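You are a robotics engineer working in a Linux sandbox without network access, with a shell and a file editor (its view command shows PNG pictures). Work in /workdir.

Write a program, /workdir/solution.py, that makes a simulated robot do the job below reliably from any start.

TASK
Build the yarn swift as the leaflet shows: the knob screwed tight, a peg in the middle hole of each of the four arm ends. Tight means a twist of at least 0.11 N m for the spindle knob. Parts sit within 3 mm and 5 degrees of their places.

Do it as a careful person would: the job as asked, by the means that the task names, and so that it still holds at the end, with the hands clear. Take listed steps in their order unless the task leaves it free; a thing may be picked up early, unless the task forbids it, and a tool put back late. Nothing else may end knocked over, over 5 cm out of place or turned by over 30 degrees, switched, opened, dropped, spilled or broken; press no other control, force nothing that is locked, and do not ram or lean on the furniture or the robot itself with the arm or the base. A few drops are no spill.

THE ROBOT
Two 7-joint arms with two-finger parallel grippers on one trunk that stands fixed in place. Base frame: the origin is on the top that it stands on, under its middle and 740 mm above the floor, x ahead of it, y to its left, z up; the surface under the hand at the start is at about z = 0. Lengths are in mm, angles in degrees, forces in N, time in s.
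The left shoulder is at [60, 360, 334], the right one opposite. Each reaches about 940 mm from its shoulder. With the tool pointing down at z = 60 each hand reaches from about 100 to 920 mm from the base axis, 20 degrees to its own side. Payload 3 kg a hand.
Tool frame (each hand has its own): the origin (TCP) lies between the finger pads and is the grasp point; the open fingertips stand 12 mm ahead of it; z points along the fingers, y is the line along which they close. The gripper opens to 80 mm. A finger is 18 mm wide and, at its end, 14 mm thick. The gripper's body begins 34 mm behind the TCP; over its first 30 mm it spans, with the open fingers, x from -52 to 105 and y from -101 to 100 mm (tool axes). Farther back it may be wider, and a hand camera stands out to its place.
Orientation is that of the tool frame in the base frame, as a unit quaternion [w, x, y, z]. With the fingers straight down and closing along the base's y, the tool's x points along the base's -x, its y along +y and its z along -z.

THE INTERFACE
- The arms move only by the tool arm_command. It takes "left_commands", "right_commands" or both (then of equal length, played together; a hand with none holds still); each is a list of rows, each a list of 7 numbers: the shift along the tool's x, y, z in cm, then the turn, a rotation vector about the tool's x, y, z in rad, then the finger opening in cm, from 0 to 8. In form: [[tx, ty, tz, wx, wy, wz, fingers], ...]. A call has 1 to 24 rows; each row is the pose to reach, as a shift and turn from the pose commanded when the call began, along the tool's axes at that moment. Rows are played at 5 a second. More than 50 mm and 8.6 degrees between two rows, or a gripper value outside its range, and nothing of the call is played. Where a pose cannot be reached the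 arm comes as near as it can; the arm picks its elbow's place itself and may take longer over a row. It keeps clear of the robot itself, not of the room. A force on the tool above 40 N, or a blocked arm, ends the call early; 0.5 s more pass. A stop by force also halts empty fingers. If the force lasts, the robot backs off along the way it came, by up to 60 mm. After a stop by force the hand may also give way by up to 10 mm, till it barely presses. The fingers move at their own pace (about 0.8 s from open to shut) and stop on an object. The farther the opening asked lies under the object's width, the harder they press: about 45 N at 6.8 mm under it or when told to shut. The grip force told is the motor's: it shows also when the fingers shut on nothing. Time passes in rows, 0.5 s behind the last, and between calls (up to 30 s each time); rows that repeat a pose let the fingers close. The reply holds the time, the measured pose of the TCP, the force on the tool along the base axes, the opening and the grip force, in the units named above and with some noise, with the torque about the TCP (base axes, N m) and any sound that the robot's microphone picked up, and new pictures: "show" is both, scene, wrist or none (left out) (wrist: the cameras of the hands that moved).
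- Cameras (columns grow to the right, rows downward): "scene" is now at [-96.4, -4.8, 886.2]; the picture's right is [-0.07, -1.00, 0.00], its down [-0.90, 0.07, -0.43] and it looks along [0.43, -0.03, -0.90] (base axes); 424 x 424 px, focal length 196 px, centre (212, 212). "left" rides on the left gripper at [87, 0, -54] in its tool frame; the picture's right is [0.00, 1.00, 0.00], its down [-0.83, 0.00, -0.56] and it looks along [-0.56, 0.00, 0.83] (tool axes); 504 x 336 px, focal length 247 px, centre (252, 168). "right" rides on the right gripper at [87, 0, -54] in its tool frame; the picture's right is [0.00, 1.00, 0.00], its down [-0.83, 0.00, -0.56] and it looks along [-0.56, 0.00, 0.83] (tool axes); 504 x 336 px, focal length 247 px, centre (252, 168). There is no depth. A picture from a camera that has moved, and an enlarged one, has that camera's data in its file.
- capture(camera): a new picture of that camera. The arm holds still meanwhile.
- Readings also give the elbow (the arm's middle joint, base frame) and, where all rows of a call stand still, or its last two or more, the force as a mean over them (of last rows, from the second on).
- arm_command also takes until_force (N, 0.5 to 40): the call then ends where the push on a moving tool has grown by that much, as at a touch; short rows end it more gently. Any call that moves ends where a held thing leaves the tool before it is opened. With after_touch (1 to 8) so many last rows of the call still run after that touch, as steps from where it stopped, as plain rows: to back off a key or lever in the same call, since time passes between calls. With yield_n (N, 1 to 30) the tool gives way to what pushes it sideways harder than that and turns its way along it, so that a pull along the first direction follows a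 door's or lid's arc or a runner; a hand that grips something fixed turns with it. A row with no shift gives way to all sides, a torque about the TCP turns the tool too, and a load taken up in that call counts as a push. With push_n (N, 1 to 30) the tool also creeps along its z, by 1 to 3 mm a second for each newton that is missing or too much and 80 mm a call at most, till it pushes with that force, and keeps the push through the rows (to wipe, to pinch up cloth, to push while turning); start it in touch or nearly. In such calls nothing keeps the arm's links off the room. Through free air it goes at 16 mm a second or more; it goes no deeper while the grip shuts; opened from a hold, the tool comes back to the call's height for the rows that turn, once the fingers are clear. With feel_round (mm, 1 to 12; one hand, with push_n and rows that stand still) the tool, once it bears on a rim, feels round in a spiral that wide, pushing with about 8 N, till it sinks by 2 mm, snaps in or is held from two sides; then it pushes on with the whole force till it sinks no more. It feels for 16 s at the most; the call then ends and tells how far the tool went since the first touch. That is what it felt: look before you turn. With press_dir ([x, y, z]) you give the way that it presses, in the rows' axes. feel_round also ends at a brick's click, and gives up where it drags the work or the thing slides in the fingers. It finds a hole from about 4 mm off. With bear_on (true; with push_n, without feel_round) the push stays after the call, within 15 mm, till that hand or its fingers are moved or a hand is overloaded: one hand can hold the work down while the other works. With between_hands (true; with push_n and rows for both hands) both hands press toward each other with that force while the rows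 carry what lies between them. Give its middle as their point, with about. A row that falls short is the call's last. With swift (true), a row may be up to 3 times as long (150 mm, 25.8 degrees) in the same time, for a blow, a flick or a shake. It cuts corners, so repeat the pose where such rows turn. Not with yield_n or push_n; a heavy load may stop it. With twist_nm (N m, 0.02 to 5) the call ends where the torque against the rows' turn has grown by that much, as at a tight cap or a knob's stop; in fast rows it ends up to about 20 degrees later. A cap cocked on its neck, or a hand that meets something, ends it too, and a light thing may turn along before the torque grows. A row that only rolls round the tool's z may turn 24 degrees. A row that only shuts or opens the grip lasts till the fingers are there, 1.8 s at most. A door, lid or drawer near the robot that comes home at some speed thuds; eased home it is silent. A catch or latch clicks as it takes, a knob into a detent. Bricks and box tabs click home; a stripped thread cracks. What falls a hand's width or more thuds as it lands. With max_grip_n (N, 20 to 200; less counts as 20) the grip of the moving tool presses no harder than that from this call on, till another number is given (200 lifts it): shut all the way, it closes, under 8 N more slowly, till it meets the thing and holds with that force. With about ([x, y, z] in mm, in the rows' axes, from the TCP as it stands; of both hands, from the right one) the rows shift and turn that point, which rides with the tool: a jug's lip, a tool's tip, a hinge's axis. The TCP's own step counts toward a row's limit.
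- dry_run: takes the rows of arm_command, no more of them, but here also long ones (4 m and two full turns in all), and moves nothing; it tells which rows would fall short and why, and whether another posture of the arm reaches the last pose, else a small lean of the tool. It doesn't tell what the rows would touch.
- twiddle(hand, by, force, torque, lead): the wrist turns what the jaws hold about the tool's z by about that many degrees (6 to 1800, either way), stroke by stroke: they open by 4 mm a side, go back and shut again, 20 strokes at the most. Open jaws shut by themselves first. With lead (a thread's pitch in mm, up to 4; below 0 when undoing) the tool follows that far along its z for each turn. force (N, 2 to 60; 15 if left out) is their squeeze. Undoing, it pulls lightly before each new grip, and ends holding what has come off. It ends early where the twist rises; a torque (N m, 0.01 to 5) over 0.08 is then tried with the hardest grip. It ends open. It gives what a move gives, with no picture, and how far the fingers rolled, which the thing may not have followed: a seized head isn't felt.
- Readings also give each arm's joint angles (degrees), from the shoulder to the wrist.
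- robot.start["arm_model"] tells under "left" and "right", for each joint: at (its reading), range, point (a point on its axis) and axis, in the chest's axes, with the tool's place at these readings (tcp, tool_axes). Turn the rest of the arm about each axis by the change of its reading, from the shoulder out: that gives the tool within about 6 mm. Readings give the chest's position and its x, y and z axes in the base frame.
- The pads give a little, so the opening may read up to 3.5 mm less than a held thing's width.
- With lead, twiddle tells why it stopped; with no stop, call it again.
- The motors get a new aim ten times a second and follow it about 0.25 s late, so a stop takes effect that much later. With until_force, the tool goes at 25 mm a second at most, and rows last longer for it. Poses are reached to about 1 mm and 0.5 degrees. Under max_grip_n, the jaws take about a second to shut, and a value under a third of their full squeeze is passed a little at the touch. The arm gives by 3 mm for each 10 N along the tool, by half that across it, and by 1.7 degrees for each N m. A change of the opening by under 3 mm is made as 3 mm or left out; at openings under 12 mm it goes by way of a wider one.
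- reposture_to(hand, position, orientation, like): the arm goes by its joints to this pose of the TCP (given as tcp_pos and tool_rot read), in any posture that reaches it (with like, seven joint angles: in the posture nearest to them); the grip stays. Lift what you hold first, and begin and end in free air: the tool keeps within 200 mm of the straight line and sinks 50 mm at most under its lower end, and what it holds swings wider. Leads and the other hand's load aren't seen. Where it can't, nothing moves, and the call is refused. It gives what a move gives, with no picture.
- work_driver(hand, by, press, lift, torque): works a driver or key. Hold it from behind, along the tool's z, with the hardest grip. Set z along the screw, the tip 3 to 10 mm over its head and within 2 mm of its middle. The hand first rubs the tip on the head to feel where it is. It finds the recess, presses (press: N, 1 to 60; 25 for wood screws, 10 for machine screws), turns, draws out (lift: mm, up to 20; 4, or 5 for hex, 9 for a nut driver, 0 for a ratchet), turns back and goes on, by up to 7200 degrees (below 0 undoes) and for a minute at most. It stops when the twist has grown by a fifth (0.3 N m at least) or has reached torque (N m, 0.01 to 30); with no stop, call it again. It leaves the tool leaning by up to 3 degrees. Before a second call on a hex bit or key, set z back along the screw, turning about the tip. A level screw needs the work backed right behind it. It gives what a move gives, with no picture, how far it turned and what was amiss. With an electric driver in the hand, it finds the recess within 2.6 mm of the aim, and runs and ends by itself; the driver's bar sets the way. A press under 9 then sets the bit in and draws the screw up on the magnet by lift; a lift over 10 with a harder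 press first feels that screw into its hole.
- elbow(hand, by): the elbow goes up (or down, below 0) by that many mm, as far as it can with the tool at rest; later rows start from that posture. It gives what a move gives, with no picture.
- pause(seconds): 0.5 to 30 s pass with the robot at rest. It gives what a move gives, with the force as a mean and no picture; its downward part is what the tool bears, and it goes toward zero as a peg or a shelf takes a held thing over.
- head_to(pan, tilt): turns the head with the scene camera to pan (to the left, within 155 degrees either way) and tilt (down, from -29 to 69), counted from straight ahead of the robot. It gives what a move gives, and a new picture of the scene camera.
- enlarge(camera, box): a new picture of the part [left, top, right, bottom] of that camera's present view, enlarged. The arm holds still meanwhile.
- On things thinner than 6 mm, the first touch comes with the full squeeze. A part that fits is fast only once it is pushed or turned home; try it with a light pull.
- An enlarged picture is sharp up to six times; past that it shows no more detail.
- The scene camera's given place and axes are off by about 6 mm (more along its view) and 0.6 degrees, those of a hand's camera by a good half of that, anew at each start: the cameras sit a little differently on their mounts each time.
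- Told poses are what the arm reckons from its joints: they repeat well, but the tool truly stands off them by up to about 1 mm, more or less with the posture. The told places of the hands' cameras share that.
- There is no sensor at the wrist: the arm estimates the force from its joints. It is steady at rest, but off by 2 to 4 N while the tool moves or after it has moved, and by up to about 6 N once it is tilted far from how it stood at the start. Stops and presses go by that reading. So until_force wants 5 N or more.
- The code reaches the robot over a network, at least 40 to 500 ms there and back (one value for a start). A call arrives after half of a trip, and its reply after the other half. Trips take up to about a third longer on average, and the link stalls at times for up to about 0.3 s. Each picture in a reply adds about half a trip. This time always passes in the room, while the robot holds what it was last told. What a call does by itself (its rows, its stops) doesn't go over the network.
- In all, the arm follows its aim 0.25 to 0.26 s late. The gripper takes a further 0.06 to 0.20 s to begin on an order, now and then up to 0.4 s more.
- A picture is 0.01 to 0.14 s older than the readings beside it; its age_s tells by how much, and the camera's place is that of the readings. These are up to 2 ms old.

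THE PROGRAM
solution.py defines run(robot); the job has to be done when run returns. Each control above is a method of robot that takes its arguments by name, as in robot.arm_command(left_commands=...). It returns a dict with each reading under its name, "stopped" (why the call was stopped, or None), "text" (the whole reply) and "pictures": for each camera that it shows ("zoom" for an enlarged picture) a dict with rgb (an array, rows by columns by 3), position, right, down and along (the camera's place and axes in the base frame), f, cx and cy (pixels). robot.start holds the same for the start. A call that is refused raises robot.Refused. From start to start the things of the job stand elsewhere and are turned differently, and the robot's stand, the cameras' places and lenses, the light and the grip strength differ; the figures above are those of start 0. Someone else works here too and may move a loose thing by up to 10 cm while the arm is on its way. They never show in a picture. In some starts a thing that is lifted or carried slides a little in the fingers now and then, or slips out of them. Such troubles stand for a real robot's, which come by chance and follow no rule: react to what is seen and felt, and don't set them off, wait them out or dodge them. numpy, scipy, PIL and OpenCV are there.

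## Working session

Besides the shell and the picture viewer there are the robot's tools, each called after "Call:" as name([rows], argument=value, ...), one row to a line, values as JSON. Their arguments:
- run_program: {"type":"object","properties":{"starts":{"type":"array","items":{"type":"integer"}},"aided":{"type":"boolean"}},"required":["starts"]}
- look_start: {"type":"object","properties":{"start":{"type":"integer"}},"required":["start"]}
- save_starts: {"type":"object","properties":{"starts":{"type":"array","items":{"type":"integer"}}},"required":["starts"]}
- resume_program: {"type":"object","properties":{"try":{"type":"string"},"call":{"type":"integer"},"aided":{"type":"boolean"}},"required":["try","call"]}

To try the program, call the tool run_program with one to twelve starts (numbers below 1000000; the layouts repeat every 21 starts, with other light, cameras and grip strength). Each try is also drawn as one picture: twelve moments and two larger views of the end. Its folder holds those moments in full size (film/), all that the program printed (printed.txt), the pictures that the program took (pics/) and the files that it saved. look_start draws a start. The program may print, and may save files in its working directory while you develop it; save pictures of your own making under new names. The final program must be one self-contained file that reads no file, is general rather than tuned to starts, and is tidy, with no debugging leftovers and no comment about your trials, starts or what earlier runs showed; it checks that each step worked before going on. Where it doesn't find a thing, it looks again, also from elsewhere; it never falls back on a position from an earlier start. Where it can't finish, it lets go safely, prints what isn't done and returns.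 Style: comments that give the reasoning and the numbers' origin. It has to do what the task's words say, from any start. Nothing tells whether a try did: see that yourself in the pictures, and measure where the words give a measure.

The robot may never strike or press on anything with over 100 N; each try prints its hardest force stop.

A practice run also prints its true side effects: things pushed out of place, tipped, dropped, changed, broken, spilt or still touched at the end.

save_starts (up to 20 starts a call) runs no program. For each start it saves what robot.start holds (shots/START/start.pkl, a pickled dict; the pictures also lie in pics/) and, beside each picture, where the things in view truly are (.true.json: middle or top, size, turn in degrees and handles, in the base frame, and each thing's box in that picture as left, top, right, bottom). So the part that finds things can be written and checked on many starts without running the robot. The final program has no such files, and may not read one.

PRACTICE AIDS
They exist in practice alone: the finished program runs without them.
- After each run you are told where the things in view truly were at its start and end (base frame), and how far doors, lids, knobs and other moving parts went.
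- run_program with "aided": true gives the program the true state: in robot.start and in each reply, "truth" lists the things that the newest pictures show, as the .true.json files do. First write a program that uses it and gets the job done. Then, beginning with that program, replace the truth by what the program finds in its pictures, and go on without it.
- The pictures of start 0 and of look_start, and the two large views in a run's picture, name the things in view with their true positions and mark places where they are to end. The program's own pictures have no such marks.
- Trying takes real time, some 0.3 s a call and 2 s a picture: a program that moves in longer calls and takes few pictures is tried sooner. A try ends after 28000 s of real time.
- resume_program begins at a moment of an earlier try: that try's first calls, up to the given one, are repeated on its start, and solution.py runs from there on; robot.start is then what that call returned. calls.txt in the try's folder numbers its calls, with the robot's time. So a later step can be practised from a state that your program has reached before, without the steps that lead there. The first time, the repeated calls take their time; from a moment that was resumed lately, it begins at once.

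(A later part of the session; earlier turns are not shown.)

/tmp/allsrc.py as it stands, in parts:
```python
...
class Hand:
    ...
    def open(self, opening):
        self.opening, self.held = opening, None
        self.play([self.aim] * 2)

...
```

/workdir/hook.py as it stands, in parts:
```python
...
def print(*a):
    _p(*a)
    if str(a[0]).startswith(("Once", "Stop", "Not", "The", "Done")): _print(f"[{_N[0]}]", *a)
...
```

Call:
run_program(starts=[178,179,180,181,182,183,184,185,186,187,188,200])

```text
start 178: the program ran to its end; ended at 1162 s after 751 calls; force stops 0; side effects: none; picture: runs/049_start178/film.png
truly, at the start (base frame, mm): cross foot middle [410.0, -315.0, 22.0], turned 90.0 degrees; swift spacer middle [515.0, -230.0, 31.0], turned 90.0 degrees; swift arm middle [653.0, -227.0, 20.0], turned 89.0 degrees; nylon washer middle [515.0, -310.0, 15.0], turned 90.0 degrees; swift arm middle [620.0, 216.0, 20.0], turned 90.0 degrees; nylon washer middle [341.0, 230.0, 4.0], turned -119.0 degrees; yarn peg middle [415.0, 170.0, 66.0], turned 90.0 degrees; yarn peg middle [415.0, 228.0, 66.0], turned 90.0 degrees; yarn peg middle [415.0, 286.0, 66.0], turned 90.0 degrees; yarn peg middle [415.0, 344.0, 66.0], turned 90.0 degrees; spindle knob middle [480.0, 285.0, 22.0], turned 8.0 degrees; swift foot with spindle middle [515.0, -20.0, 67.0], turned 90.0 degrees; grey project board middle [515.0, -20.0, 16.0], turned 90.0 degrees; yarn swift leaflet middle [175.0, -12.0, 133.0], turned 93.0 degrees; orange t-shirt middle [338.0, 569.0, 31.0], its own corners (two of the hem, then the upper outer ends) [[327.0, 601.0, 9.0], [320.0, 575.0, 1.0], [252.0, 511.0, 1.0], [438.0, 597.0, 2.0]], the middle of its top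 edge [355.0, 526.0, 2.0], 22% lying open
truly, at the end (base frame, mm): cross foot middle [515.0, -21.0, 22.0], turned -180.0 degrees; swift spacer middle [516.0, -21.0, 53.0], turned 150.0 degrees; swift arm middle [516.0, -21.0, 90.0], turned 136.0 degrees; swift arm middle [516.0, -21.0, 90.0], turned 45.0 degrees; nylon washer middle [516.0, -21.0, 103.0], turned -30.0 degrees; yarn peg middle [627.0, -129.0, 133.0], turned 46.0 degrees; yarn peg middle [407.0, -131.0, 133.0], turned 15.0 degrees; yarn peg middle [625.0, 89.0, 133.0], turned 15.0 degrees; yarn peg middle [404.0, 87.0, 133.0], turned 44.0 degrees; spindle knob middle [516.0, -21.0, 119.0], turned -102.0 degrees; orange t-shirt middle [338.0, 569.0, 31.0], its own corners (two of the hem, then the upper outer ends) [[327.0, 601.0, 9.0], [320.0, 575.0, 1.0], [252.0, 511.0, 1.0], [438.0, 597.0, 2.0]], the middle of its top edge [355.0, 526.0, 2.0], 22% lying open
The knob holds against 0.27 N m.
The swift is built.

start 179: the program ran to its end; ended at 1466 s after 779 calls; force stops 0; side effects: none; picture: runs/049_start179/film.png
truly, at the start (base frame, mm): cross foot middle [410.0, -315.0, 22.0], turned 90.0 degrees; swift spacer middle [515.0, -230.0, 31.0], turned 90.0 degrees; swift arm middle [565.0, -313.0, 20.0], turned 89.0 degrees; nylon washer middle [515.0, -310.0, 15.0], turned 90.0 degrees; swift arm middle [620.0, 216.0, 20.0], turned 90.0 degrees; nylon washer middle [358.0, 169.0, 12.0], turned 159.0 degrees; yarn peg middle [415.0, 170.0, 66.0], turned 90.0 degrees; yarn peg middle [415.0, 228.0, 66.0], turned 90.0 degrees; yarn peg middle [415.0, 286.0, 66.0], turned 90.0 degrees; yarn peg middle [415.0, 344.0, 66.0], turned 90.0 degrees; spindle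 knob middle [515.0, 280.0, 22.0], turned 90.0 degrees; swift foot with spindle middle [515.0, -20.0, 67.0], turned 90.0 degrees; grey project board middle [515.0, -20.0, 16.0], turned 90.0 degrees
truly, at the end (base frame, mm): cross foot middle [516.0, -20.0, 22.0], turned 180.0 degrees; swift spacer middle [516.0, -20.0, 53.0], turned -179.0 degrees; swift arm middle [516.0, -20.0, 90.0], turned 135.0 degrees; nylon washer middle [516.0, -21.0, 103.0], turned 147.0 degrees; swift arm middle [516.0, -21.0, 90.0], turned 45.0 degrees; yarn peg middle [626.0, -129.0, 133.0], turned 44.0 degrees; yarn peg middle [406.0, -130.0, 133.0], turned 14.0 degrees; yarn peg middle [625.0, 89.0, 133.0], turned 13.0 degrees; yarn peg middle [405.0, 88.0, 133.0], turned 44.0 degrees; spindle knob middle [516.0, -21.0, 119.0], turned -6.0 degrees; orange t-shirt middle [339.0, 569.0, 31.0], its own corners (two of the hem, then the upper outer ends) [[327.0, 601.0, 9.0], [320.0, 575.0, 1.0], [252.0, 511.0, 1.0], [438.0, 596.0, 2.0]], the middle of its top edge [355.0, 525.0, 2.0], 22% lying open
Once more: the cross foot slipped out of the fingers.
Once more: the knob has moved.
The knob holds against 0.34 N m.
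The swift is built.

start 180: the program ran to its end; ended at 1294 s after 743 calls; force stops 0; side effects: none; picture: runs/049_start180/film.png
truly, at the start (base frame, mm): cross foot middle [410.0, -265.0, 22.0], turned 90.0 degrees; swift spacer middle [515.0, -180.0, 31.0], turned 90.0 degrees; swift arm middle [667.0, -193.0, 20.0], turned 79.0 degrees; nylon washer middle [515.0, -260.0, 15.0], turned 90.0 degrees; swift arm middle [620.0, 266.0, 20.0], turned 90.0 degrees; nylon washer middle [558.0, 365.0, 15.0], turned -124.0 degrees; yarn peg middle [415.0, 220.0, 66.0], turned 90.0 degrees; yarn peg middle [415.0, 278.0, 66.0], turned 90.0 degrees; yarn peg middle [415.0, 336.0, 66.0], turned 90.0 degrees; yarn peg middle [415.0, 394.0, 66.0], turned 90.0 degrees; spindle knob middle [487.0, 339.0, 22.0], turned -133.0 degrees; swift foot with spindle middle [515.0, 30.0, 67.0], turned 90.0 degrees; grey project board middle [515.0, 30.0, 16.0], turned 90.0 degrees
truly, at the end (base frame, mm): cross foot middle [516.0, 30.0, 22.0], turned -180.0 degrees; swift spacer middle [516.0, 30.0, 53.0], turned -180.0 degrees; swift arm middle [515.0, 30.0, 90.0], turned 135.0 degrees; swift arm middle [515.0, 30.0, 90.0], turned 45.0 degrees; nylon washer middle [515.0, 30.0, 103.0], turned 176.0 degrees; yarn peg middle [625.0, -80.0, 133.0], turned 44.0 degrees; yarn peg middle [405.0, -79.0, 133.0], turned 44.0 degrees; yarn peg middle [625.0, 139.0, 133.0], turned 42.0 degrees; yarn peg middle [406.0, 140.0, 133.0], turned 45.0 degrees; spindle knob middle [516.0, 30.0, 119.0], turned 138.0 degrees; orange t-shirt middle [339.0, 619.0, 31.0], its own corners (two of the hem, then the upper outer ends) [[327.0, 651.0, 9.0], [320.0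, 625.0, 1.0], [252.0, 561.0, 1.0], [438.0, 646.0, 2.0]], the middle of its top edge [355.0, 575.0, 2.0], 22% lying open
The knob holds against 0.29 N m.
The swift is built.

start 181: the program ran to its end; ended at 1360 s after 778 calls; force stops 0; side effects: none; picture: runs/049_start181/film.png
truly, at the start (base frame, mm): cross foot middle [410.0, -315.0, 22.0], turned 90.0 degrees; swift spacer middle [515.0, -230.0, 31.0], turned 90.0 degrees; swift arm middle [636.0, -286.0, 20.0], turned -108.0 degrees; nylon washer middle [515.0, -310.0, 15.0], turned 90.0 degrees; swift arm middle [620.0, 216.0, 20.0], turned 90.0 degrees; nylon washer middle [393.0, 418.0, 15.0], turned 62.0 degrees; yarn peg middle [415.0, 170.0, 66.0], turned 90.0 degrees; yarn peg middle [415.0, 228.0, 66.0], turned 90.0 degrees; yarn peg middle [415.0, 286.0, 66.0], turned 90.0 degrees; yarn peg middle [415.0, 344.0, 66.0], turned 90.0 degrees; spindle knob middle [503.0, 289.0, 22.0], turned 167.0 degrees; swift foot with spindle middle [515.0, -20.0, 67.0], turned 90.0 degrees; grey project board middle [515.0, -20.0, 16.0], turned 90.0 degrees; orange t-shirt middle [339.0, 569.0, 31.0], its own corners (two of the hem, then the upper outer ends) [[327.0, 601.0, 9.0], [320.0, 575.0, 1.0], [252.0, 511.0, 1.0], [438.0, 596.0, 2.0]], the middle of its top edge [355.0, 525.0, 2.0], 22% lying open; yarn swift leaflet middle [203.0, -13.0, 133.0], turned 86.0 degrees
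truly, at the end (base frame, mm): cross foot middle [516.0, -20.0, 22.0], turned -180.0 degrees; swift spacer middle [516.0, -20.0, 53.0], turned -169.0 degrees; swift arm middle [516.0, -20.0, 90.0], turned -44.0 degrees; swift arm middle [516.0, -20.0, 90.0], turned 45.0 degrees; nylon washer middle [516.0, -20.0, 103.0], turned -90.0 degrees; yarn peg middle [627.0, -128.0, 133.0], turned 45.0 degrees; yarn peg middle [407.0, -131.0, 133.0], turned 16.0 degrees; yarn peg middle [624.0, 90.0, 133.0], turned 46.0 degrees; yarn peg middle [405.0, 88.0, 133.0], turned 46.0 degrees; spindle knob middle [516.0, -20.0, 119.0], turned 101.0 degrees; orange t-shirt middle [339.0, 569.0, 31.0], its own corners (two of the hem, then the upper outer ends) [[327.0, 601.0, 9.0], [320.0, 575.0, 1.0], [252.0, 511.0, 1.0], [438.0, 596.0, 2.0]], the middle of its top edge [355.0, 525.0, 2.0], 22% lying open
Once more: the knob has moved.
The knob holds against 0.61 N m.
The swift is built.

start 182: the program ran to its end; ended at 1390 s after 840 calls; force stops 0; side effects: none; picture: runs/049_start182/film.png
truly, at the start (base frame, mm): cross foot middle [410.0, -315.0, 22.0], turned 90.0 degrees; swift spacer middle [515.0, -230.0, 31.0], turned 90.0 degrees; swift arm middle [612.0, -195.0, 20.0], turned 77.0 degrees; nylon washer middle [515.0, -310.0, 15.0], turned 90.0 degrees; swift arm middle [620.0, 216.0, 20.0], turned 90.0 degrees; nylon washer middle [552.0, 221.0, 15.0], turned 128.0 degrees; yarn peg middle [415.0, 170.0, 66.0], turned 90.0 degrees; yarn peg middle [415.0, 228.0, 66.0], turned 90.0 degrees; yarn peg middle [415.0, 286.0, 66.0], turned 90.0 degrees; yarn peg middle [415.0, 344.0, 66.0], turned 90.0 degrees; spindle knob middle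 [515.0, 280.0, 22.0], turned 90.0 degrees; swift foot with spindle middle [515.0, -20.0, 67.0], turned 90.0 degrees; grey project board middle [515.0, -20.0, 16.0], turned 90.0 degrees; yarn swift leaflet middle [190.0, -45.0, 133.0], turned 96.0 degrees; orange t-shirt middle [338.0, 569.0, 31.0], its own corners (two of the hem, then the upper outer ends) [[327.0, 601.0, 9.0], [320.0, 575.0, 1.0], [252.0, 511.0, 1.0], [438.0, 597.0, 2.0]], the middle of its top edge [355.0, 526.0, 2.0], 22% lying open
truly, at the end (base frame, mm): cross foot middle [516.0, -19.0, 22.0], turned -180.0 degrees; swift spacer middle [516.0, -19.0, 53.0], turned 152.0 degrees; swift arm middle [516.0, -20.0, 90.0], turned 135.0 degrees; nylon washer middle [515.0, -20.0, 103.0], turned 150.0 degrees; swift arm middle [515.0, -19.0, 90.0], turned 46.0 degrees; yarn peg middle [626.0, -129.0, 133.0], turned 46.0 degrees; yarn peg middle [407.0, -130.0, 133.0], turned 15.0 degrees; yarn peg middle [624.0, 91.0, 133.0], turned 4.0 degrees; yarn peg middle [406.0, 90.0, 133.0], turned 46.0 degrees; spindle knob middle [516.0, -19.0, 119.0], turned 60.0 degrees; orange t-shirt middle [338.0, 569.0, 31.0], its own corners (two of the hem, then the upper outer ends) [[327.0, 601.0, 9.0], [320.0, 575.0, 1.0], [252.0, 511.0, 1.0], [438.0, 597.0, 2.0]], the middle of its top edge [355.0, 526.0, 2.0], 22% lying open
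The knob holds against 0.32 N m.
Once more: the peg slipped out of the fingers.
The swift is built.

start 183: the program ran to its end; ended at 1307 s after 808 calls; force stops 0; side effects: none; picture: runs/049_start183/film.png
truly, at the start (base frame, mm): cross foot middle [410.0, -315.0, 22.0], turned 90.0 degrees; swift spacer middle [515.0, -230.0, 31.0], turned 90.0 degrees; swift arm middle [638.0, -218.0, 20.0], turned 107.0 degrees; nylon washer middle [515.0, -310.0, 15.0], turned 90.0 degrees; swift arm middle [620.0, 216.0, 20.0], turned 90.0 degrees; nylon washer middle [537.0, 162.0, 15.0], turned -86.0 degrees; yarn peg middle [415.0, 170.0, 66.0], turned 90.0 degrees; yarn peg middle [415.0, 228.0, 66.0], turned 90.0 degrees; yarn peg middle [415.0, 286.0, 66.0], turned 90.0 degrees; yarn peg middle [415.0, 344.0, 66.0], turned 90.0 degrees; spindle knob middle [319.0, 277.0, 11.0], turned 92.0 degrees; swift foot with spindle middle [515.0, -20.0, 67.0], turned 90.0 degrees; grey project board middle [515.0, -20.0, 16.0], turned 90.0 degrees; orange t-shirt middle [338.0, 569.0, 31.0], its own corners (two of the hem, then the upper outer ends) [[327.0, 601.0, 9.0], [320.0, 575.0, 1.0], [252.0, 511.0, 1.0], [438.0, 597.0, 2.0]], the middle of its top edge [355.0, 526.0, 2.0], 22% lying open
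truly, at the end (base frame, mm): cross foot middle [515.0, -20.0, 22.0], turned 179.0 degrees; swift spacer middle [515.0, -20.0, 53.0], turned 27.0 degrees; swift arm middle [515.0, -20.0, 90.0], turned 135.0 degrees; nylon washer middle [515.0, -20.0, 103.0], turned 149.0 degrees; swift arm middle [515.0, -20.0, 90.0], turned 44.0 degrees; yarn peg middle [625.0, -130.0, 133.0], turned 45.0 degrees; yarn peg middle [625.0, 88.0, 133.0], turned 13.0 degrees; yarn peg middle [406.0, 90.0, 133.0], turned 45.0 degrees; spindle knob middle [515.0, -20.0, 119.0], turned 144.0 degrees; orange t-shirt middle [338.0, 569.0, 31.0], its own corners (two of the hem, then the upper outer ends) [[327.0, 601.0, 9.0], [320.0, 575.0, 1.0], [252.0, 511.0, 1.0], [438.0, 597.0, 2.0]], the middle of its top edge [355.0, 526.0, 2.0], 22% lying open
The knob holds against 0.33 N m.
The swift is built.

start 184: the program ran to its end; ended at 1264 s after 827 calls; force stops 0; side effects: none; picture: runs/049_start184/film.png
truly, at the start (base frame, mm): cross foot middle [410.0, -315.0, 22.0], turned 90.0 degrees; swift spacer middle [515.0, -230.0, 31.0], turned 90.0 degrees; swift arm middle [625.0, -204.0, 20.0], turned 73.0 degrees; nylon washer middle [515.0, -310.0, 15.0], turned 90.0 degrees; swift arm middle [620.0, 216.0, 20.0], turned 90.0 degrees; nylon washer middle [544.0, 166.0, 15.0], turned -84.0 degrees; yarn peg middle [415.0, 286.0, 66.0], turned 90.0 degrees; swift foot with spindle middle [515.0, -20.0, 67.0], turned 90.0 degrees; grey project board middle [515.0, -20.0, 16.0], turned 90.0 degrees; orange t-shirt middle [339.0, 569.0, 31.0], its own corners (two of the hem, then the upper outer ends) [[327.0, 601.0, 9.0], [320.0, 575.0, 1.0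], [252.0, 511.0, 1.0], [438.0, 596.0, 2.0]], the middle of its top edge [355.0, 525.0, 2.0], 22% lying open
truly, at the end (base frame, mm): cross foot middle [516.0, -20.0, 22.0], turned 1.0 degrees; swift spacer middle [516.0, -20.0, 53.0], turned 32.0 degrees; swift arm middle [516.0, -20.0, 90.0], turned 136.0 degrees; nylon washer middle [516.0, -20.0, 103.0], turned 150.0 degrees; swift arm middle [516.0, -20.0, 90.0], turned 45.0 degrees; yarn peg middle [627.0, -128.0, 133.0], turned 46.0 degrees; yarn peg middle [407.0, -131.0, 133.0], turned 15.0 degrees; yarn peg middle [625.0, 90.0, 133.0], turned 15.0 degrees; yarn peg middle [405.0, 88.0, 133.0], turned 46.0 degrees; spindle knob middle [516.0, -20.0, 119.0], turned 78.0 degrees; orange t-shirt middle [339.0, 569.0, 31.0], its own corners (two of the hem, then the upper outer ends) [[327.0, 601.0, 9.0], [320.0, 575.0, 1.0], [252.0, 511.0, 1.0], [438.0, 596.0, 2.0]], the middle of its top edge [355.0, 525.0, 2.0], 22% lying open
Once more: the cross foot has moved.
The knob holds against 0.45 N m.
The swift is built.

start 185: the program ran to its end; ended at 969 s after 563 calls; force stops 0; side effects: none; picture: runs/049_start185/film.png
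truly, at the start (base frame, mm): cross foot middle [410.0, -315.0, 22.0], turned 90.0 degrees; swift spacer middle [515.0, -230.0, 31.0], turned 90.0 degrees; swift arm middle [585.0, -207.0, 20.0], turned -93.0 degrees; nylon washer middle [515.0, -310.0, 15.0], turned 90.0 degrees; swift arm middle [620.0, 216.0, 20.0], turned 90.0 degrees; nylon washer middle [349.0, 348.0, 10.0], turned 129.0 degrees; yarn peg middle [415.0, 170.0, 66.0], turned 90.0 degrees; yarn peg middle [415.0, 228.0, 66.0], turned 90.0 degrees; yarn peg middle [415.0, 286.0, 66.0], turned 90.0 degrees; yarn peg middle [415.0, 344.0, 66.0], turned 90.0 degrees; spindle knob middle [470.0, 270.0, 22.0], turned -14.0 degrees; swift foot with spindle middle [515.0, -20.0, 67.0], turned 90.0 degrees; grey project board middle [515.0, -20.0, 16.0], turned 90.0 degrees; orange t-shirt middle [339.0, 569.0, 31.0], its own corners (two of the hem, then the upper outer ends) [[327.0, 601.0, 9.0], [320.0, 575.0, 1.0], [252.0, 511.0, 1.0], [438.0, 596.0, 2.0]], the middle of its top edge [355.0, 525.0, 2.0], 22% lying open; yarn swift leaflet middle [178.0, -27.0, 133.0], turned 93.0 degrees
truly, at the end (base frame, mm): cross foot middle [514.0, -24.0, 22.0], turned -179.0 degrees; swift spacer middle [514.0, -24.0, 53.0], turned 150.0 degrees; swift arm middle [515.0, -24.0, 90.0], turned -35.0 degrees; nylon washer middle [514.0, -25.0, 77.0], turned 56.0 degrees; swift arm middle [632.0, 134.0, 37.0], turned 76.0 degrees; nylon washer middle [348.0, 348.0, 10.0], turned 129.0 degrees; yarn peg middle [415.0, 170.0, 66.0], turned 90.0 degrees; yarn peg middle [415.0, 228.0, 66.0], turned 90.0 degrees; yarn peg middle [415.0, 286.0, 66.0], turned 90.0 degrees; yarn peg middle [415.0, 344.0, 66.0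], turned 90.0 degrees; spindle knob middle [470.0, 270.0, 22.0], turned -14.0 degrees; orange t-shirt middle [339.0, 569.0, 31.0], its own corners (two of the hem, then the upper outer ends) [[327.0, 601.0, 9.0], [320.0, 575.0, 1.0], [252.0, 511.0, 1.0], [438.0, 596.0, 2.0]], the middle of its top edge [355.0, 525.0, 2.0], 22% lying open
Once more: the arm slipped out of the fingers.
Once more: the arm is not where it was.
Once more: the arm is hemmed in.
Once more: the arm is hemmed in.
Once more: the arm is hemmed in.
Once more: the arm is hemmed in.
Once more: the arm is hemmed in.
Once more: the arm is hemmed in.
Once more: the arm is hemmed in.
Once more: the arm is hemmed in.
Once more: the arm is hemmed in.
Once more: the arm is hemmed in.
Once more: the arm is hemmed in.
Once more: the arm is hemmed in.
Once more: the arm is hemmed in.
Once more: the arm is hemmed in.
Once more: the arm is hemmed in.
Once more: the arm is hemmed in.
Once more: the arm is hemmed in.
Once more: the arm is hemmed in.
Stopped: a step has failed twenty times.
Not done: the arm is not on the spindle; the washer is not on the spindle; the knob is not on the spindle; the knob is not tight; an arm end has no peg; an arm end has no peg; an arm end has no peg; an arm end has no peg.

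start 186: the program ran to its end; ended at 1067 s after 733 calls; force stops 0; side effects: none; picture: runs/049_start186/film.png
truly, at the start (base frame, mm): cross foot middle [410.0, -315.0, 22.0], turned 90.0 degrees; swift spacer middle [515.0, -230.0, 31.0], turned 90.0 degrees; swift arm middle [584.0, -320.0, 20.0], turned 97.0 degrees; nylon washer middle [515.0, -310.0, 15.0], turned 90.0 degrees; swift arm middle [620.0, 216.0, 20.0], turned 90.0 degrees; nylon washer middle [323.0, -97.0, 4.0], turned 13.0 degrees; yarn peg middle [415.0, 170.0, 66.0], turned 90.0 degrees; yarn peg middle [415.0, 228.0, 66.0], turned 90.0 degrees; yarn peg middle [415.0, 286.0, 66.0], turned 90.0 degrees; yarn peg middle [415.0, 344.0, 66.0], turned 90.0 degrees; spindle knob middle [475.0, 291.0, 22.0], turned -39.0 degrees; swift foot with spindle middle [515.0, -20.0, 67.0], turned 90.0 degrees; grey project board middle [515.0, -20.0, 16.0], turned 90.0 degrees; yarn swift leaflet middle [163.0, -2.0, 133.0], turned 90.0 degrees
truly, at the end (base frame, mm): cross foot middle [515.0, -20.0, 22.0], turned -179.0 degrees; swift spacer middle [515.0, -20.0, 53.0], turned -179.0 degrees; swift arm middle [515.0, -20.0, 90.0], turned -43.0 degrees; nylon washer middle [515.0, -20.0, 103.0], turned 150.0 degrees; swift arm middle [515.0, -20.0, 90.0], turned 45.0 degrees; yarn peg middle [628.0, -126.0, 133.0], turned 44.0 degrees; yarn peg middle [405.0, -131.0, 133.0], turned 15.0 degrees; yarn peg middle [624.0, 90.0, 133.0], turned 46.0 degrees; yarn peg middle [402.0, 86.0, 133.0], turned 45.0 degrees; spindle knob middle [515.0, -20.0, 119.0], turned -144.0 degrees; orange t-shirt middle [339.0, 569.0, 31.0], its own corners (two of the hem, then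 the upper outer ends) [[327.0, 601.0, 9.0], [320.0, 575.0, 1.0], [252.0, 511.0, 1.0], [438.0, 596.0, 2.0]], the middle of its top edge [355.0, 525.0, 2.0], 22% lying open
The knob holds against 0.41 N m.
The swift is built.

start 187: the program ran to its end; ended at 1132 s after 747 calls; force stops 0; side effects: none; picture: runs/049_start187/film.png
truly, at the start (base frame, mm): cross foot middle [410.0, -315.0, 22.0], turned 90.0 degrees; swift spacer middle [515.0, -230.0, 31.0], turned 90.0 degrees; swift arm middle [703.0, -283.0, 9.0], turned 91.0 degrees; nylon washer middle [515.0, -310.0, 15.0], turned 90.0 degrees; swift arm middle [620.0, 216.0, 20.0], turned 90.0 degrees; nylon washer middle [342.0, -9.0, 4.0], turned 176.0 degrees; yarn peg middle [415.0, 170.0, 66.0], turned 90.0 degrees; yarn peg middle [415.0, 228.0, 66.0], turned 90.0 degrees; yarn peg middle [415.0, 286.0, 66.0], turned 90.0 degrees; yarn peg middle [415.0, 344.0, 66.0], turned 90.0 degrees; spindle knob middle [341.0, 293.0, 11.0], turned 26.0 degrees; swift foot with spindle middle [515.0, -20.0, 67.0], turned 90.0 degrees; grey project board middle [515.0, -20.0, 16.0], turned 90.0 degrees; yarn swift leaflet middle [178.0, -16.0, 133.0], turned 94.0 degrees
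truly, at the end (base frame, mm): cross foot middle [513.0, -20.0, 22.0], turned -179.0 degrees; swift spacer middle [513.0, -20.0, 53.0], turned 31.0 degrees; swift arm middle [513.0, -20.0, 90.0], turned -44.0 degrees; nylon washer middle [514.0, -20.0, 103.0], turned 149.0 degrees; swift arm middle [514.0, -20.0, 90.0], turned 45.0 degrees; yarn peg middle [625.0, -128.0, 133.0], turned 45.0 degrees; yarn peg middle [404.0, -129.0, 133.0], turned 13.0 degrees; yarn peg middle [623.0, 90.0, 133.0], turned 13.0 degrees; yarn peg middle [402.0, 88.0, 133.0], turned 45.0 degrees; spindle knob middle [513.0, -19.0, 119.0], turned 108.0 degrees; orange t-shirt middle [339.0, 569.0, 31.0], its own corners (two of the hem, then the upper outer ends) [[327.0, 601.0, 9.0], [320.0, 575.0, 1.0], [252.0, 511.0, 1.0], [438.0, 596.0, 2.0]], the middle of its top edge [355.0, 525.0, 2.0], 22% lying open
The knob holds against 0.34 N m.
The swift is built.

start 188: the program ran to its end; ended at 1082 s after 759 calls; force stops 0; side effects: none; picture: runs/049_start188/film.png
truly, at the start (base frame, mm): cross foot middle [410.0, -315.0, 22.0], turned 90.0 degrees; swift spacer middle [515.0, -230.0, 31.0], turned 90.0 degrees; swift arm middle [620.0, -256.0, 20.0], turned 90.0 degrees; nylon washer middle [515.0, -310.0, 15.0], turned 90.0 degrees; swift arm middle [620.0, 216.0, 20.0], turned 90.0 degrees; nylon washer middle [356.0, -6.0, 11.0], turned 152.0 degrees; yarn peg middle [415.0, 170.0, 66.0], turned 90.0 degrees; yarn peg middle [415.0, 228.0, 66.0], turned 90.0 degrees; yarn peg middle [415.0, 286.0, 66.0], turned 90.0 degrees; yarn peg middle [415.0, 344.0, 66.0], turned 90.0 degrees; spindle knob middle [515.0, 280.0, 22.0], turned 90.0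 degrees; swift foot with spindle middle [515.0, -20.0, 67.0], turned 90.0 degrees; grey project board middle [515.0, -20.0, 16.0], turned 90.0 degrees
truly, at the end (base frame, mm): cross foot middle [515.0, -20.0, 22.0], turned -180.0 degrees; swift spacer middle [516.0, -21.0, 53.0], turned 30.0 degrees; swift arm middle [515.0, -21.0, 90.0], turned 135.0 degrees; nylon washer middle [515.0, -21.0, 103.0], turned 150.0 degrees; swift arm middle [515.0, -21.0, 90.0], turned 45.0 degrees; yarn peg middle [625.0, -130.0, 133.0], turned 42.0 degrees; yarn peg middle [406.0, -131.0, 133.0], turned 15.0 degrees; yarn peg middle [624.0, 89.0, 133.0], turned 45.0 degrees; yarn peg middle [405.0, 89.0, 133.0], turned 45.0 degrees; spindle knob middle [515.0, -21.0, 119.0], turned 60.0 degrees; orange t-shirt middle [339.0, 569.0, 31.0], its own corners (two of the hem, then the upper outer ends) [[327.0, 601.0, 9.0], [320.0, 575.0, 1.0], [252.0, 511.0, 1.0], [438.0, 596.0, 2.0]], the middle of its top edge [355.0, 525.0, 2.0], 22% lying open
The knob holds against 0.46 N m.
The swift is built.

start 200: the program ran to its end; ended at 1239 s after 717 calls; force stops 0; side effects: none; picture: runs/049_start200/film.png
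truly, at the start (base frame, mm): cross foot middle [410.0, -315.0, 22.0], turned 90.0 degrees; swift spacer middle [515.0, -230.0, 31.0], turned 90.0 degrees; swift arm middle [565.0, -313.0, 20.0], turned 89.0 degrees; swift arm middle [620.0, 216.0, 20.0], turned 90.0 degrees; nylon washer middle [358.0, 169.0, 12.0], turned 159.0 degrees; yarn peg middle [415.0, 170.0, 66.0], turned 90.0 degrees; yarn peg middle [415.0, 228.0, 66.0], turned 90.0 degrees; yarn peg middle [415.0, 286.0, 66.0], turned 90.0 degrees; yarn peg middle [415.0, 344.0, 66.0], turned 90.0 degrees; spindle knob middle [515.0, 280.0, 22.0], turned 90.0 degrees; swift foot with spindle middle [515.0, -20.0, 67.0], turned 90.0 degrees; grey project board middle [515.0, -20.0, 16.0], turned 90.0 degrees; orange t-shirt middle [339.0, 569.0, 31.0], its own corners (two of the hem, then the upper outer ends) [[327.0, 601.0, 9.0], [320.0, 575.0, 1.0], [252.0, 511.0, 1.0], [438.0, 596.0, 2.0]], the middle of its top edge [355.0, 525.0, 2.0], 22% lying open
truly, at the end (base frame, mm): cross foot middle [515.0, -21.0, 22.0], turned 180.0 degrees; swift spacer middle [516.0, -20.0, 53.0], turned -180.0 degrees; swift arm middle [516.0, -21.0, 90.0], turned 135.0 degrees; nylon washer middle [516.0, -20.0, 103.0], turned 150.0 degrees; swift arm middle [516.0, -20.0, 90.0], turned 44.0 degrees; yarn peg middle [625.0, -131.0, 133.0], turned 45.0 degrees; yarn peg middle [405.0, -129.0, 133.0], turned 14.0 degrees; yarn peg middle [627.0, 88.0, 133.0], turned 45.0 degrees; yarn peg middle [407.0, 89.0, 133.0], turned 44.0 degrees; spindle knob middle [516.0, -20.0, 119.0], turned 54.0 degrees; orange t-shirt middle [339.0, 569.0, 31.0], its own corners (two of the hem, then the upper outer ends)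 [[327.0, 601.0, 9.0], [320.0, 575.0, 1.0], [252.0, 511.0, 1.0], [438.0, 596.0, 2.0]], the middle of its top edge [355.0, 525.0, 2.0], 22% lying open
The knob holds against 0.31 N m.
The swift is built.
```

```bash
cd /workdir && cmp solution.py final_049.py && ls runs/049_start183/pics | tail -8 && ls runs/049_start185 && cat runs/049_start185/printed.txt | head -60
```

```text
858_left.json
858_left.png
860_left.json
860_left.png
862_left.json
862_left.png
864_left.json
864_left.png
calls.txt
film
film.png
pics
printed.txt
solution.py
Once more: the arm slipped out of the fingers.
Once more: the arm is not where it was.
Once more: the arm is hemmed in.
Once more: the arm is hemmed in.
Once more: the arm is hemmed in.
Once more: the arm is hemmed in.
Once more: the arm is hemmed in.
Once more: the arm is hemmed in.
Once more: the arm is hemmed in.
Once more: the arm is hemmed in.
Once more: the arm is hemmed in.
Once more: the arm is hemmed in.
Once more: the arm is hemmed in.
Once more: the arm is hemmed in.
Once more: the arm is hemmed in.
Once more: the arm is hemmed in.
Once more: the arm is hemmed in.
Once more: the arm is hemmed in.
Once more: the arm is hemmed in.
Once more: the arm is hemmed in.
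Stopped: a step has failed twenty times.
Not done: the arm is not on the spindle; the washer is not on the spindle; the knob is not on the spindle; the knob is not tight; an arm end has no peg; an arm end has no peg; an arm end has no peg; an arm end has no peg.
```

View /workdir/runs/049_start185/film.png

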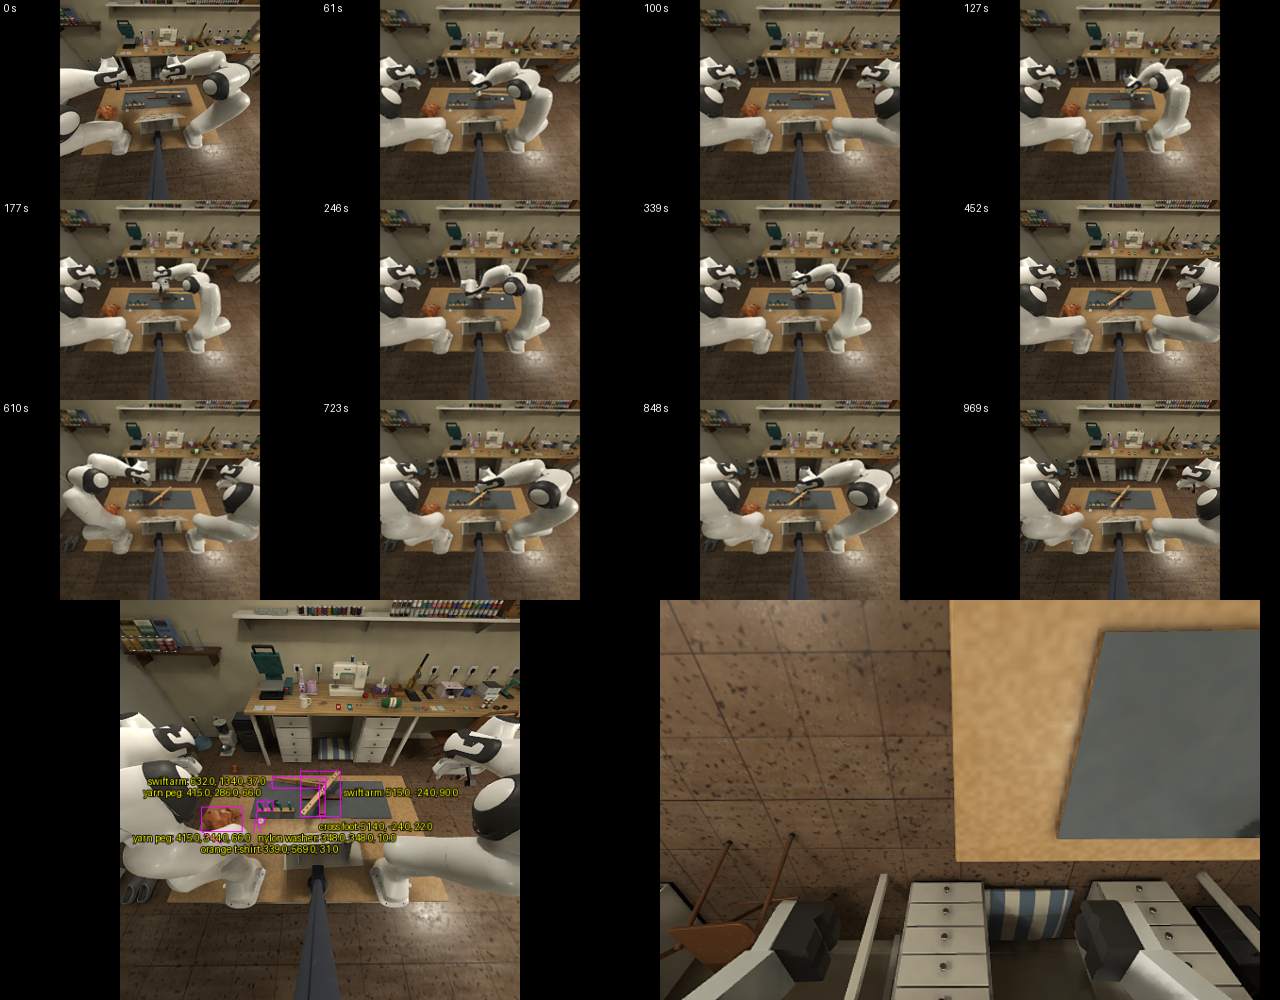

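```bash
cd /workdir && ls runs/049_start185/pics/*.png | wc -l && ls runs/049_start185/pics/*.png | xargs -n1 basename | tr '\n' ' ' && python3 -c "
from PIL import Image
import glob
fs=sorted(glob.glob('runs/049_start183/pics/*.png'))[-4:]
print(fs)
ims=[Image.open(f) for f in fs]
W=Image.new('RGB',(1008,672))
for i,m in enumerate(ims): W.paste(m.resize((504,336)),((i%2)*504,(i//2)*336))
W.save('/tmp/p183.png')
"; wc -l src/*.py
```

```text
138
000_left.png 000_right.png 000_scene.png 006_scene.png 007_zoom.png 008_zoom.png 009_zoom.png 012_right.png 014_right.png 017_right.png 019_right.png 022_right.png 024_right.png 027_right.png 033_left.png 035_left.png 038_left.png 040_left.png 043_left.png 045_left.png 048_left.png 053_right.png 056_right.png 062_right.png 065_right.png 072_right.png 082_right.png 084_right.png 089_right.png 092_right.png 098_right.png 099_zoom.png 147_right.png 150_right.png 155_right.png 161_right.png 166_right.png 171_right.png 172_zoom.png 218_right.png 221_right.png 225_right.png 232_right.png 235_right.png 240_right.png 242_zoom.png 267_right.png 269_right.png 271_right.png 277_right.png 281_right.png 286_right.png 287_zoom.png 312_right.png 316_left.png 318_left.png 324_left.png 331_left.png 337_left.png 340_left.png 343_scene.png 344_zoom.png 345_zoom.png 346_zoom.png 348_left.png 350_left.png 352_left.png 369_right.png 372_right.png 374_right.png 377_scene.png 378_zoom.png 379_zoom.png 380_zoom.png 382_left.png 384_left.png 386_left.png 388_left.png 391_left.png 393_left.png 395_left.png 397_left.png 399_left.png 401_left.png 403_left.png 405_left.png 408_left.png 410_left.png 412_left.png 414_left.png 416_left.png 418_left.png 420_left.png 422_left.png 425_left.png 427_left.png 429_left.png 431_left.png 433_left.png 435_left.png 437_left.png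 439_left.png 441_left.png 458_right.png 460_right.png 462_right.png 465_right.png 479_right.png 481_right.png 483_right.png 486_right.png 496_right.png 498_right.png 500_right.png 502_right.png 517_right.png 519_right.png 521_right.png 523_right.png 538_right.png 540_right.png 542_right.png 544_right.png 555_right.png 557_right.png 559_right.png 561_right.png 573_right.png 575_right.png 577_right.png 580_right.png 590_right.png 592_right.png 594_right.png 596_right.png 608_right.png 610_right.png 612_right.png ['runs/049_start183/pics/858_left.png', 'runs/049_start183/pics/860_left.png', 'runs/049_start183/pics/862_left.png', 'runs/049_start183/pics/864_left.png']
   326 src/a_geom.py
   482 src/b_vision.py
   332 src/c_bench.py
   216 src/d_hand.py
   109 src/e_plan.py
   314 src/f_work.py
   546 src/g_job.py
  2325 total
```

View /tmp/p183.png

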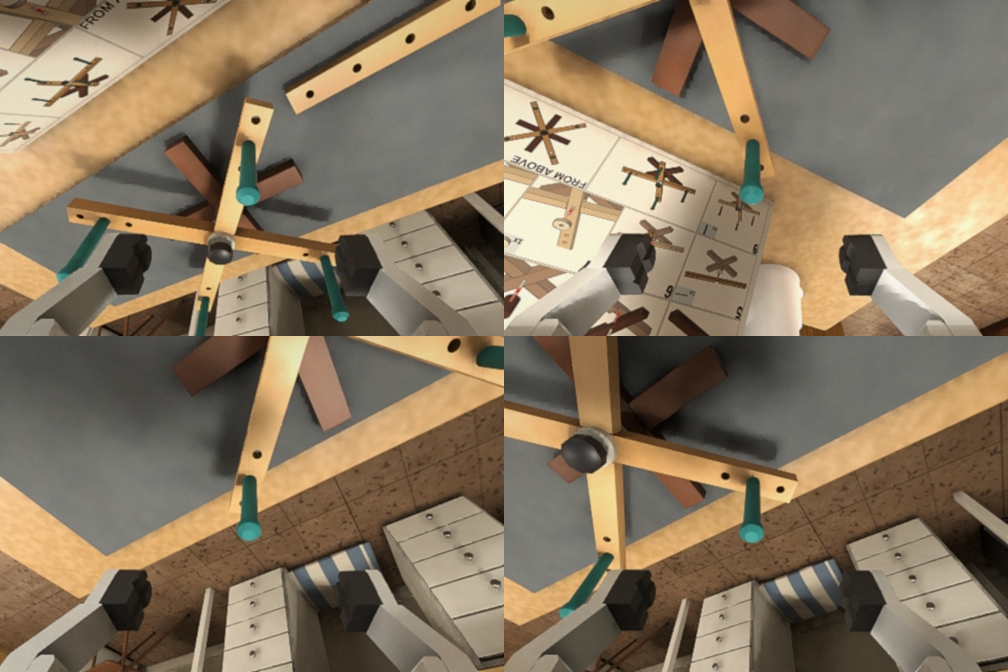

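```bash
cd /workdir && python3 -c "
from PIL import Image, ImageDraw
import glob
names=['331_left','337_left','340_left','345_zoom','348_left','350_left','369_right','372_right','458_right','460_right','608_right','612_right']
W=Image.new('RGB',(1512,336*4))
for i,n in enumerate(names):
    m=Image.open('runs/049_start185/pics/%s.png'%n).convert('RGB').resize((504,336))
    ImageDraw.Draw(m).text((5,5),n,fill=(255,255,0))
    W.paste(m,((i%3)*504,(i//3)*336))
W.save('/tmp/p185.png')
"; sed -n 310,470p runs/049_start185/calls.txt | cut -c1-150
```

```text
310 465.6 s arm_command
311 467.1 s arm_command
312 467.9 s arm_command
313 475.1 s arm_command
314 475.8 s arm_command
315 479.8 s arm_command
316 481.6 s arm_command
317 486.0 s arm_command
318 488.6 s arm_command
319 489.4 s arm_command
320 490.1 s arm_command
321 490.9 s arm_command
322 491.7 s arm_command
323 492.5 s arm_command
324 494.7 s arm_command
325 496.1 s arm_command
326 497.3 s arm_command
327 498.5 s arm_command
328 500.6 s arm_command
329 504.0 s arm_command
330 504.8 s arm_command
331 505.8 s arm_command
332 506.6 s arm_command
333 509.1 s arm_command
334 509.9 s arm_command
335 515.6 s arm_command
336 518.2 s arm_command
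337 519.3 s head_to
338 519.4 s enlarge
339 519.5 s enlarge
340 519.6 s enlarge
341 531.8 s arm_command
342 533.4 s arm_command
343 535.2 s arm_command
344 536.0 s arm_command
345 540.6 s arm_command
346 541.4 s arm_command
347 543.1 s arm_command
348 543.9 s arm_command
349 548.5 s arm_command
350 549.3 s arm_command
351 551.0 s arm_command
352 551.8 s arm_command
353 556.3 s arm_command
354 557.1 s arm_command
355 558.8 s arm_command
356 559.6 s arm_command
357 564.0 s arm_command
358 564.8 s arm_command
359 566.3 s arm_command
360 567.1 s arm_command
361 571.7 s arm_command
362 572.5 s arm_command
363 574.0 s arm_command
364 574.8 s arm_command
365 579.3 s arm_command
366 580.1 s arm_command
367 581.9 s arm_command
368 582.6 s arm_command
369 587.1 s arm_command
370 587.9 s arm_command
371 589.5 s arm_command
372 590.3 s arm_command
373 594.7 s arm_command
374 595.5 s arm_command
375 597.0 s arm_command
376 597.8 s arm_command
377 602.5 s arm_command
378 603.3 s arm_command
379 604.9 s arm_command
380 605.7 s arm_command
381 610.5 s arm_command
382 611.3 s arm_command
383 613.0 s arm_command
384 613.7 s arm_command
385 618.4 s arm_command
386 619.1 s arm_command
387 620.7 s arm_command
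388 621.5 s arm_command
389 626.1 s arm_command
390 626.9 s arm_command
391 628.6 s arm_command
392 629.4 s arm_command
393 633.8 s arm_command
394 634.6 s arm_command
395 636.1 s arm_command
396 636.9 s arm_command
397 641.3 s arm_command
398 642.1 s arm_command
399 645.3 s arm_command
400 647.2 s arm_command
401 651.6 s arm_command
402 654.2 s arm_command
403 655.1 s arm_command
404 656.6 s arm_command
405 657.4 s arm_command
406 658.2 s arm_command
407 659.0 s arm_command
408 661.2 s arm_command
409 662.4 s arm_command
410 664.2 s arm_command
411 665.4 s arm_command
412 667.5 s arm_command
413 670.1 s arm_command
414 670.9 s arm_command
415 675.4 s arm_command
416 676.1 s arm_command
417 677.8 s arm_command
418 678.6 s arm_command
419 686.0 s arm_command
420 686.8 s arm_command
421 689.8 s arm_command
422 691.4 s arm_command
423 692.1 s arm_command
424 692.9 s arm_command
425 693.7 s arm_command
426 694.6 s arm_command
427 695.4 s arm_command
428 697.5 s arm_command
429 698.9 s arm_command
430 700.7 s arm_command
431 701.9 s arm_command
432 704.0 s arm_command
433 706.8 s arm_command
434 707.6 s arm_command
435 712.6 s arm_command
436 713.4 s arm_command
437 714.9 s arm_command
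438 715.7 s arm_command
439 723.1 s arm_command
440 723.9 s arm_command
441 727.1 s arm_command
442 728.7 s arm_command
443 729.5 s arm_command
444 731.6 s arm_command
445 733.0 s arm_command
446 734.8 s arm_command
447 736.0 s arm_command
448 738.1 s arm_command
449 740.9 s arm_command
450 741.7 s arm_command
451 746.0 s arm_command
452 746.8 s arm_command
453 748.5 s arm_command
454 749.3 s arm_command
455 756.9 s arm_command
456 757.7 s arm_command
457 760.7 s arm_command
458 762.2 s arm_command
459 763.2 s arm_command
460 764.0 s arm_command
461 764.7 s arm_command
462 765.5 s arm_command
463 766.3 s arm_command
464 768.5 s arm_command
465 769.7 s arm_command
466 771.5 s arm_command
467 772.7 s arm_command
468 774.8 s arm_command
469 777.6 s arm_command
470 778.4 s arm_command
```

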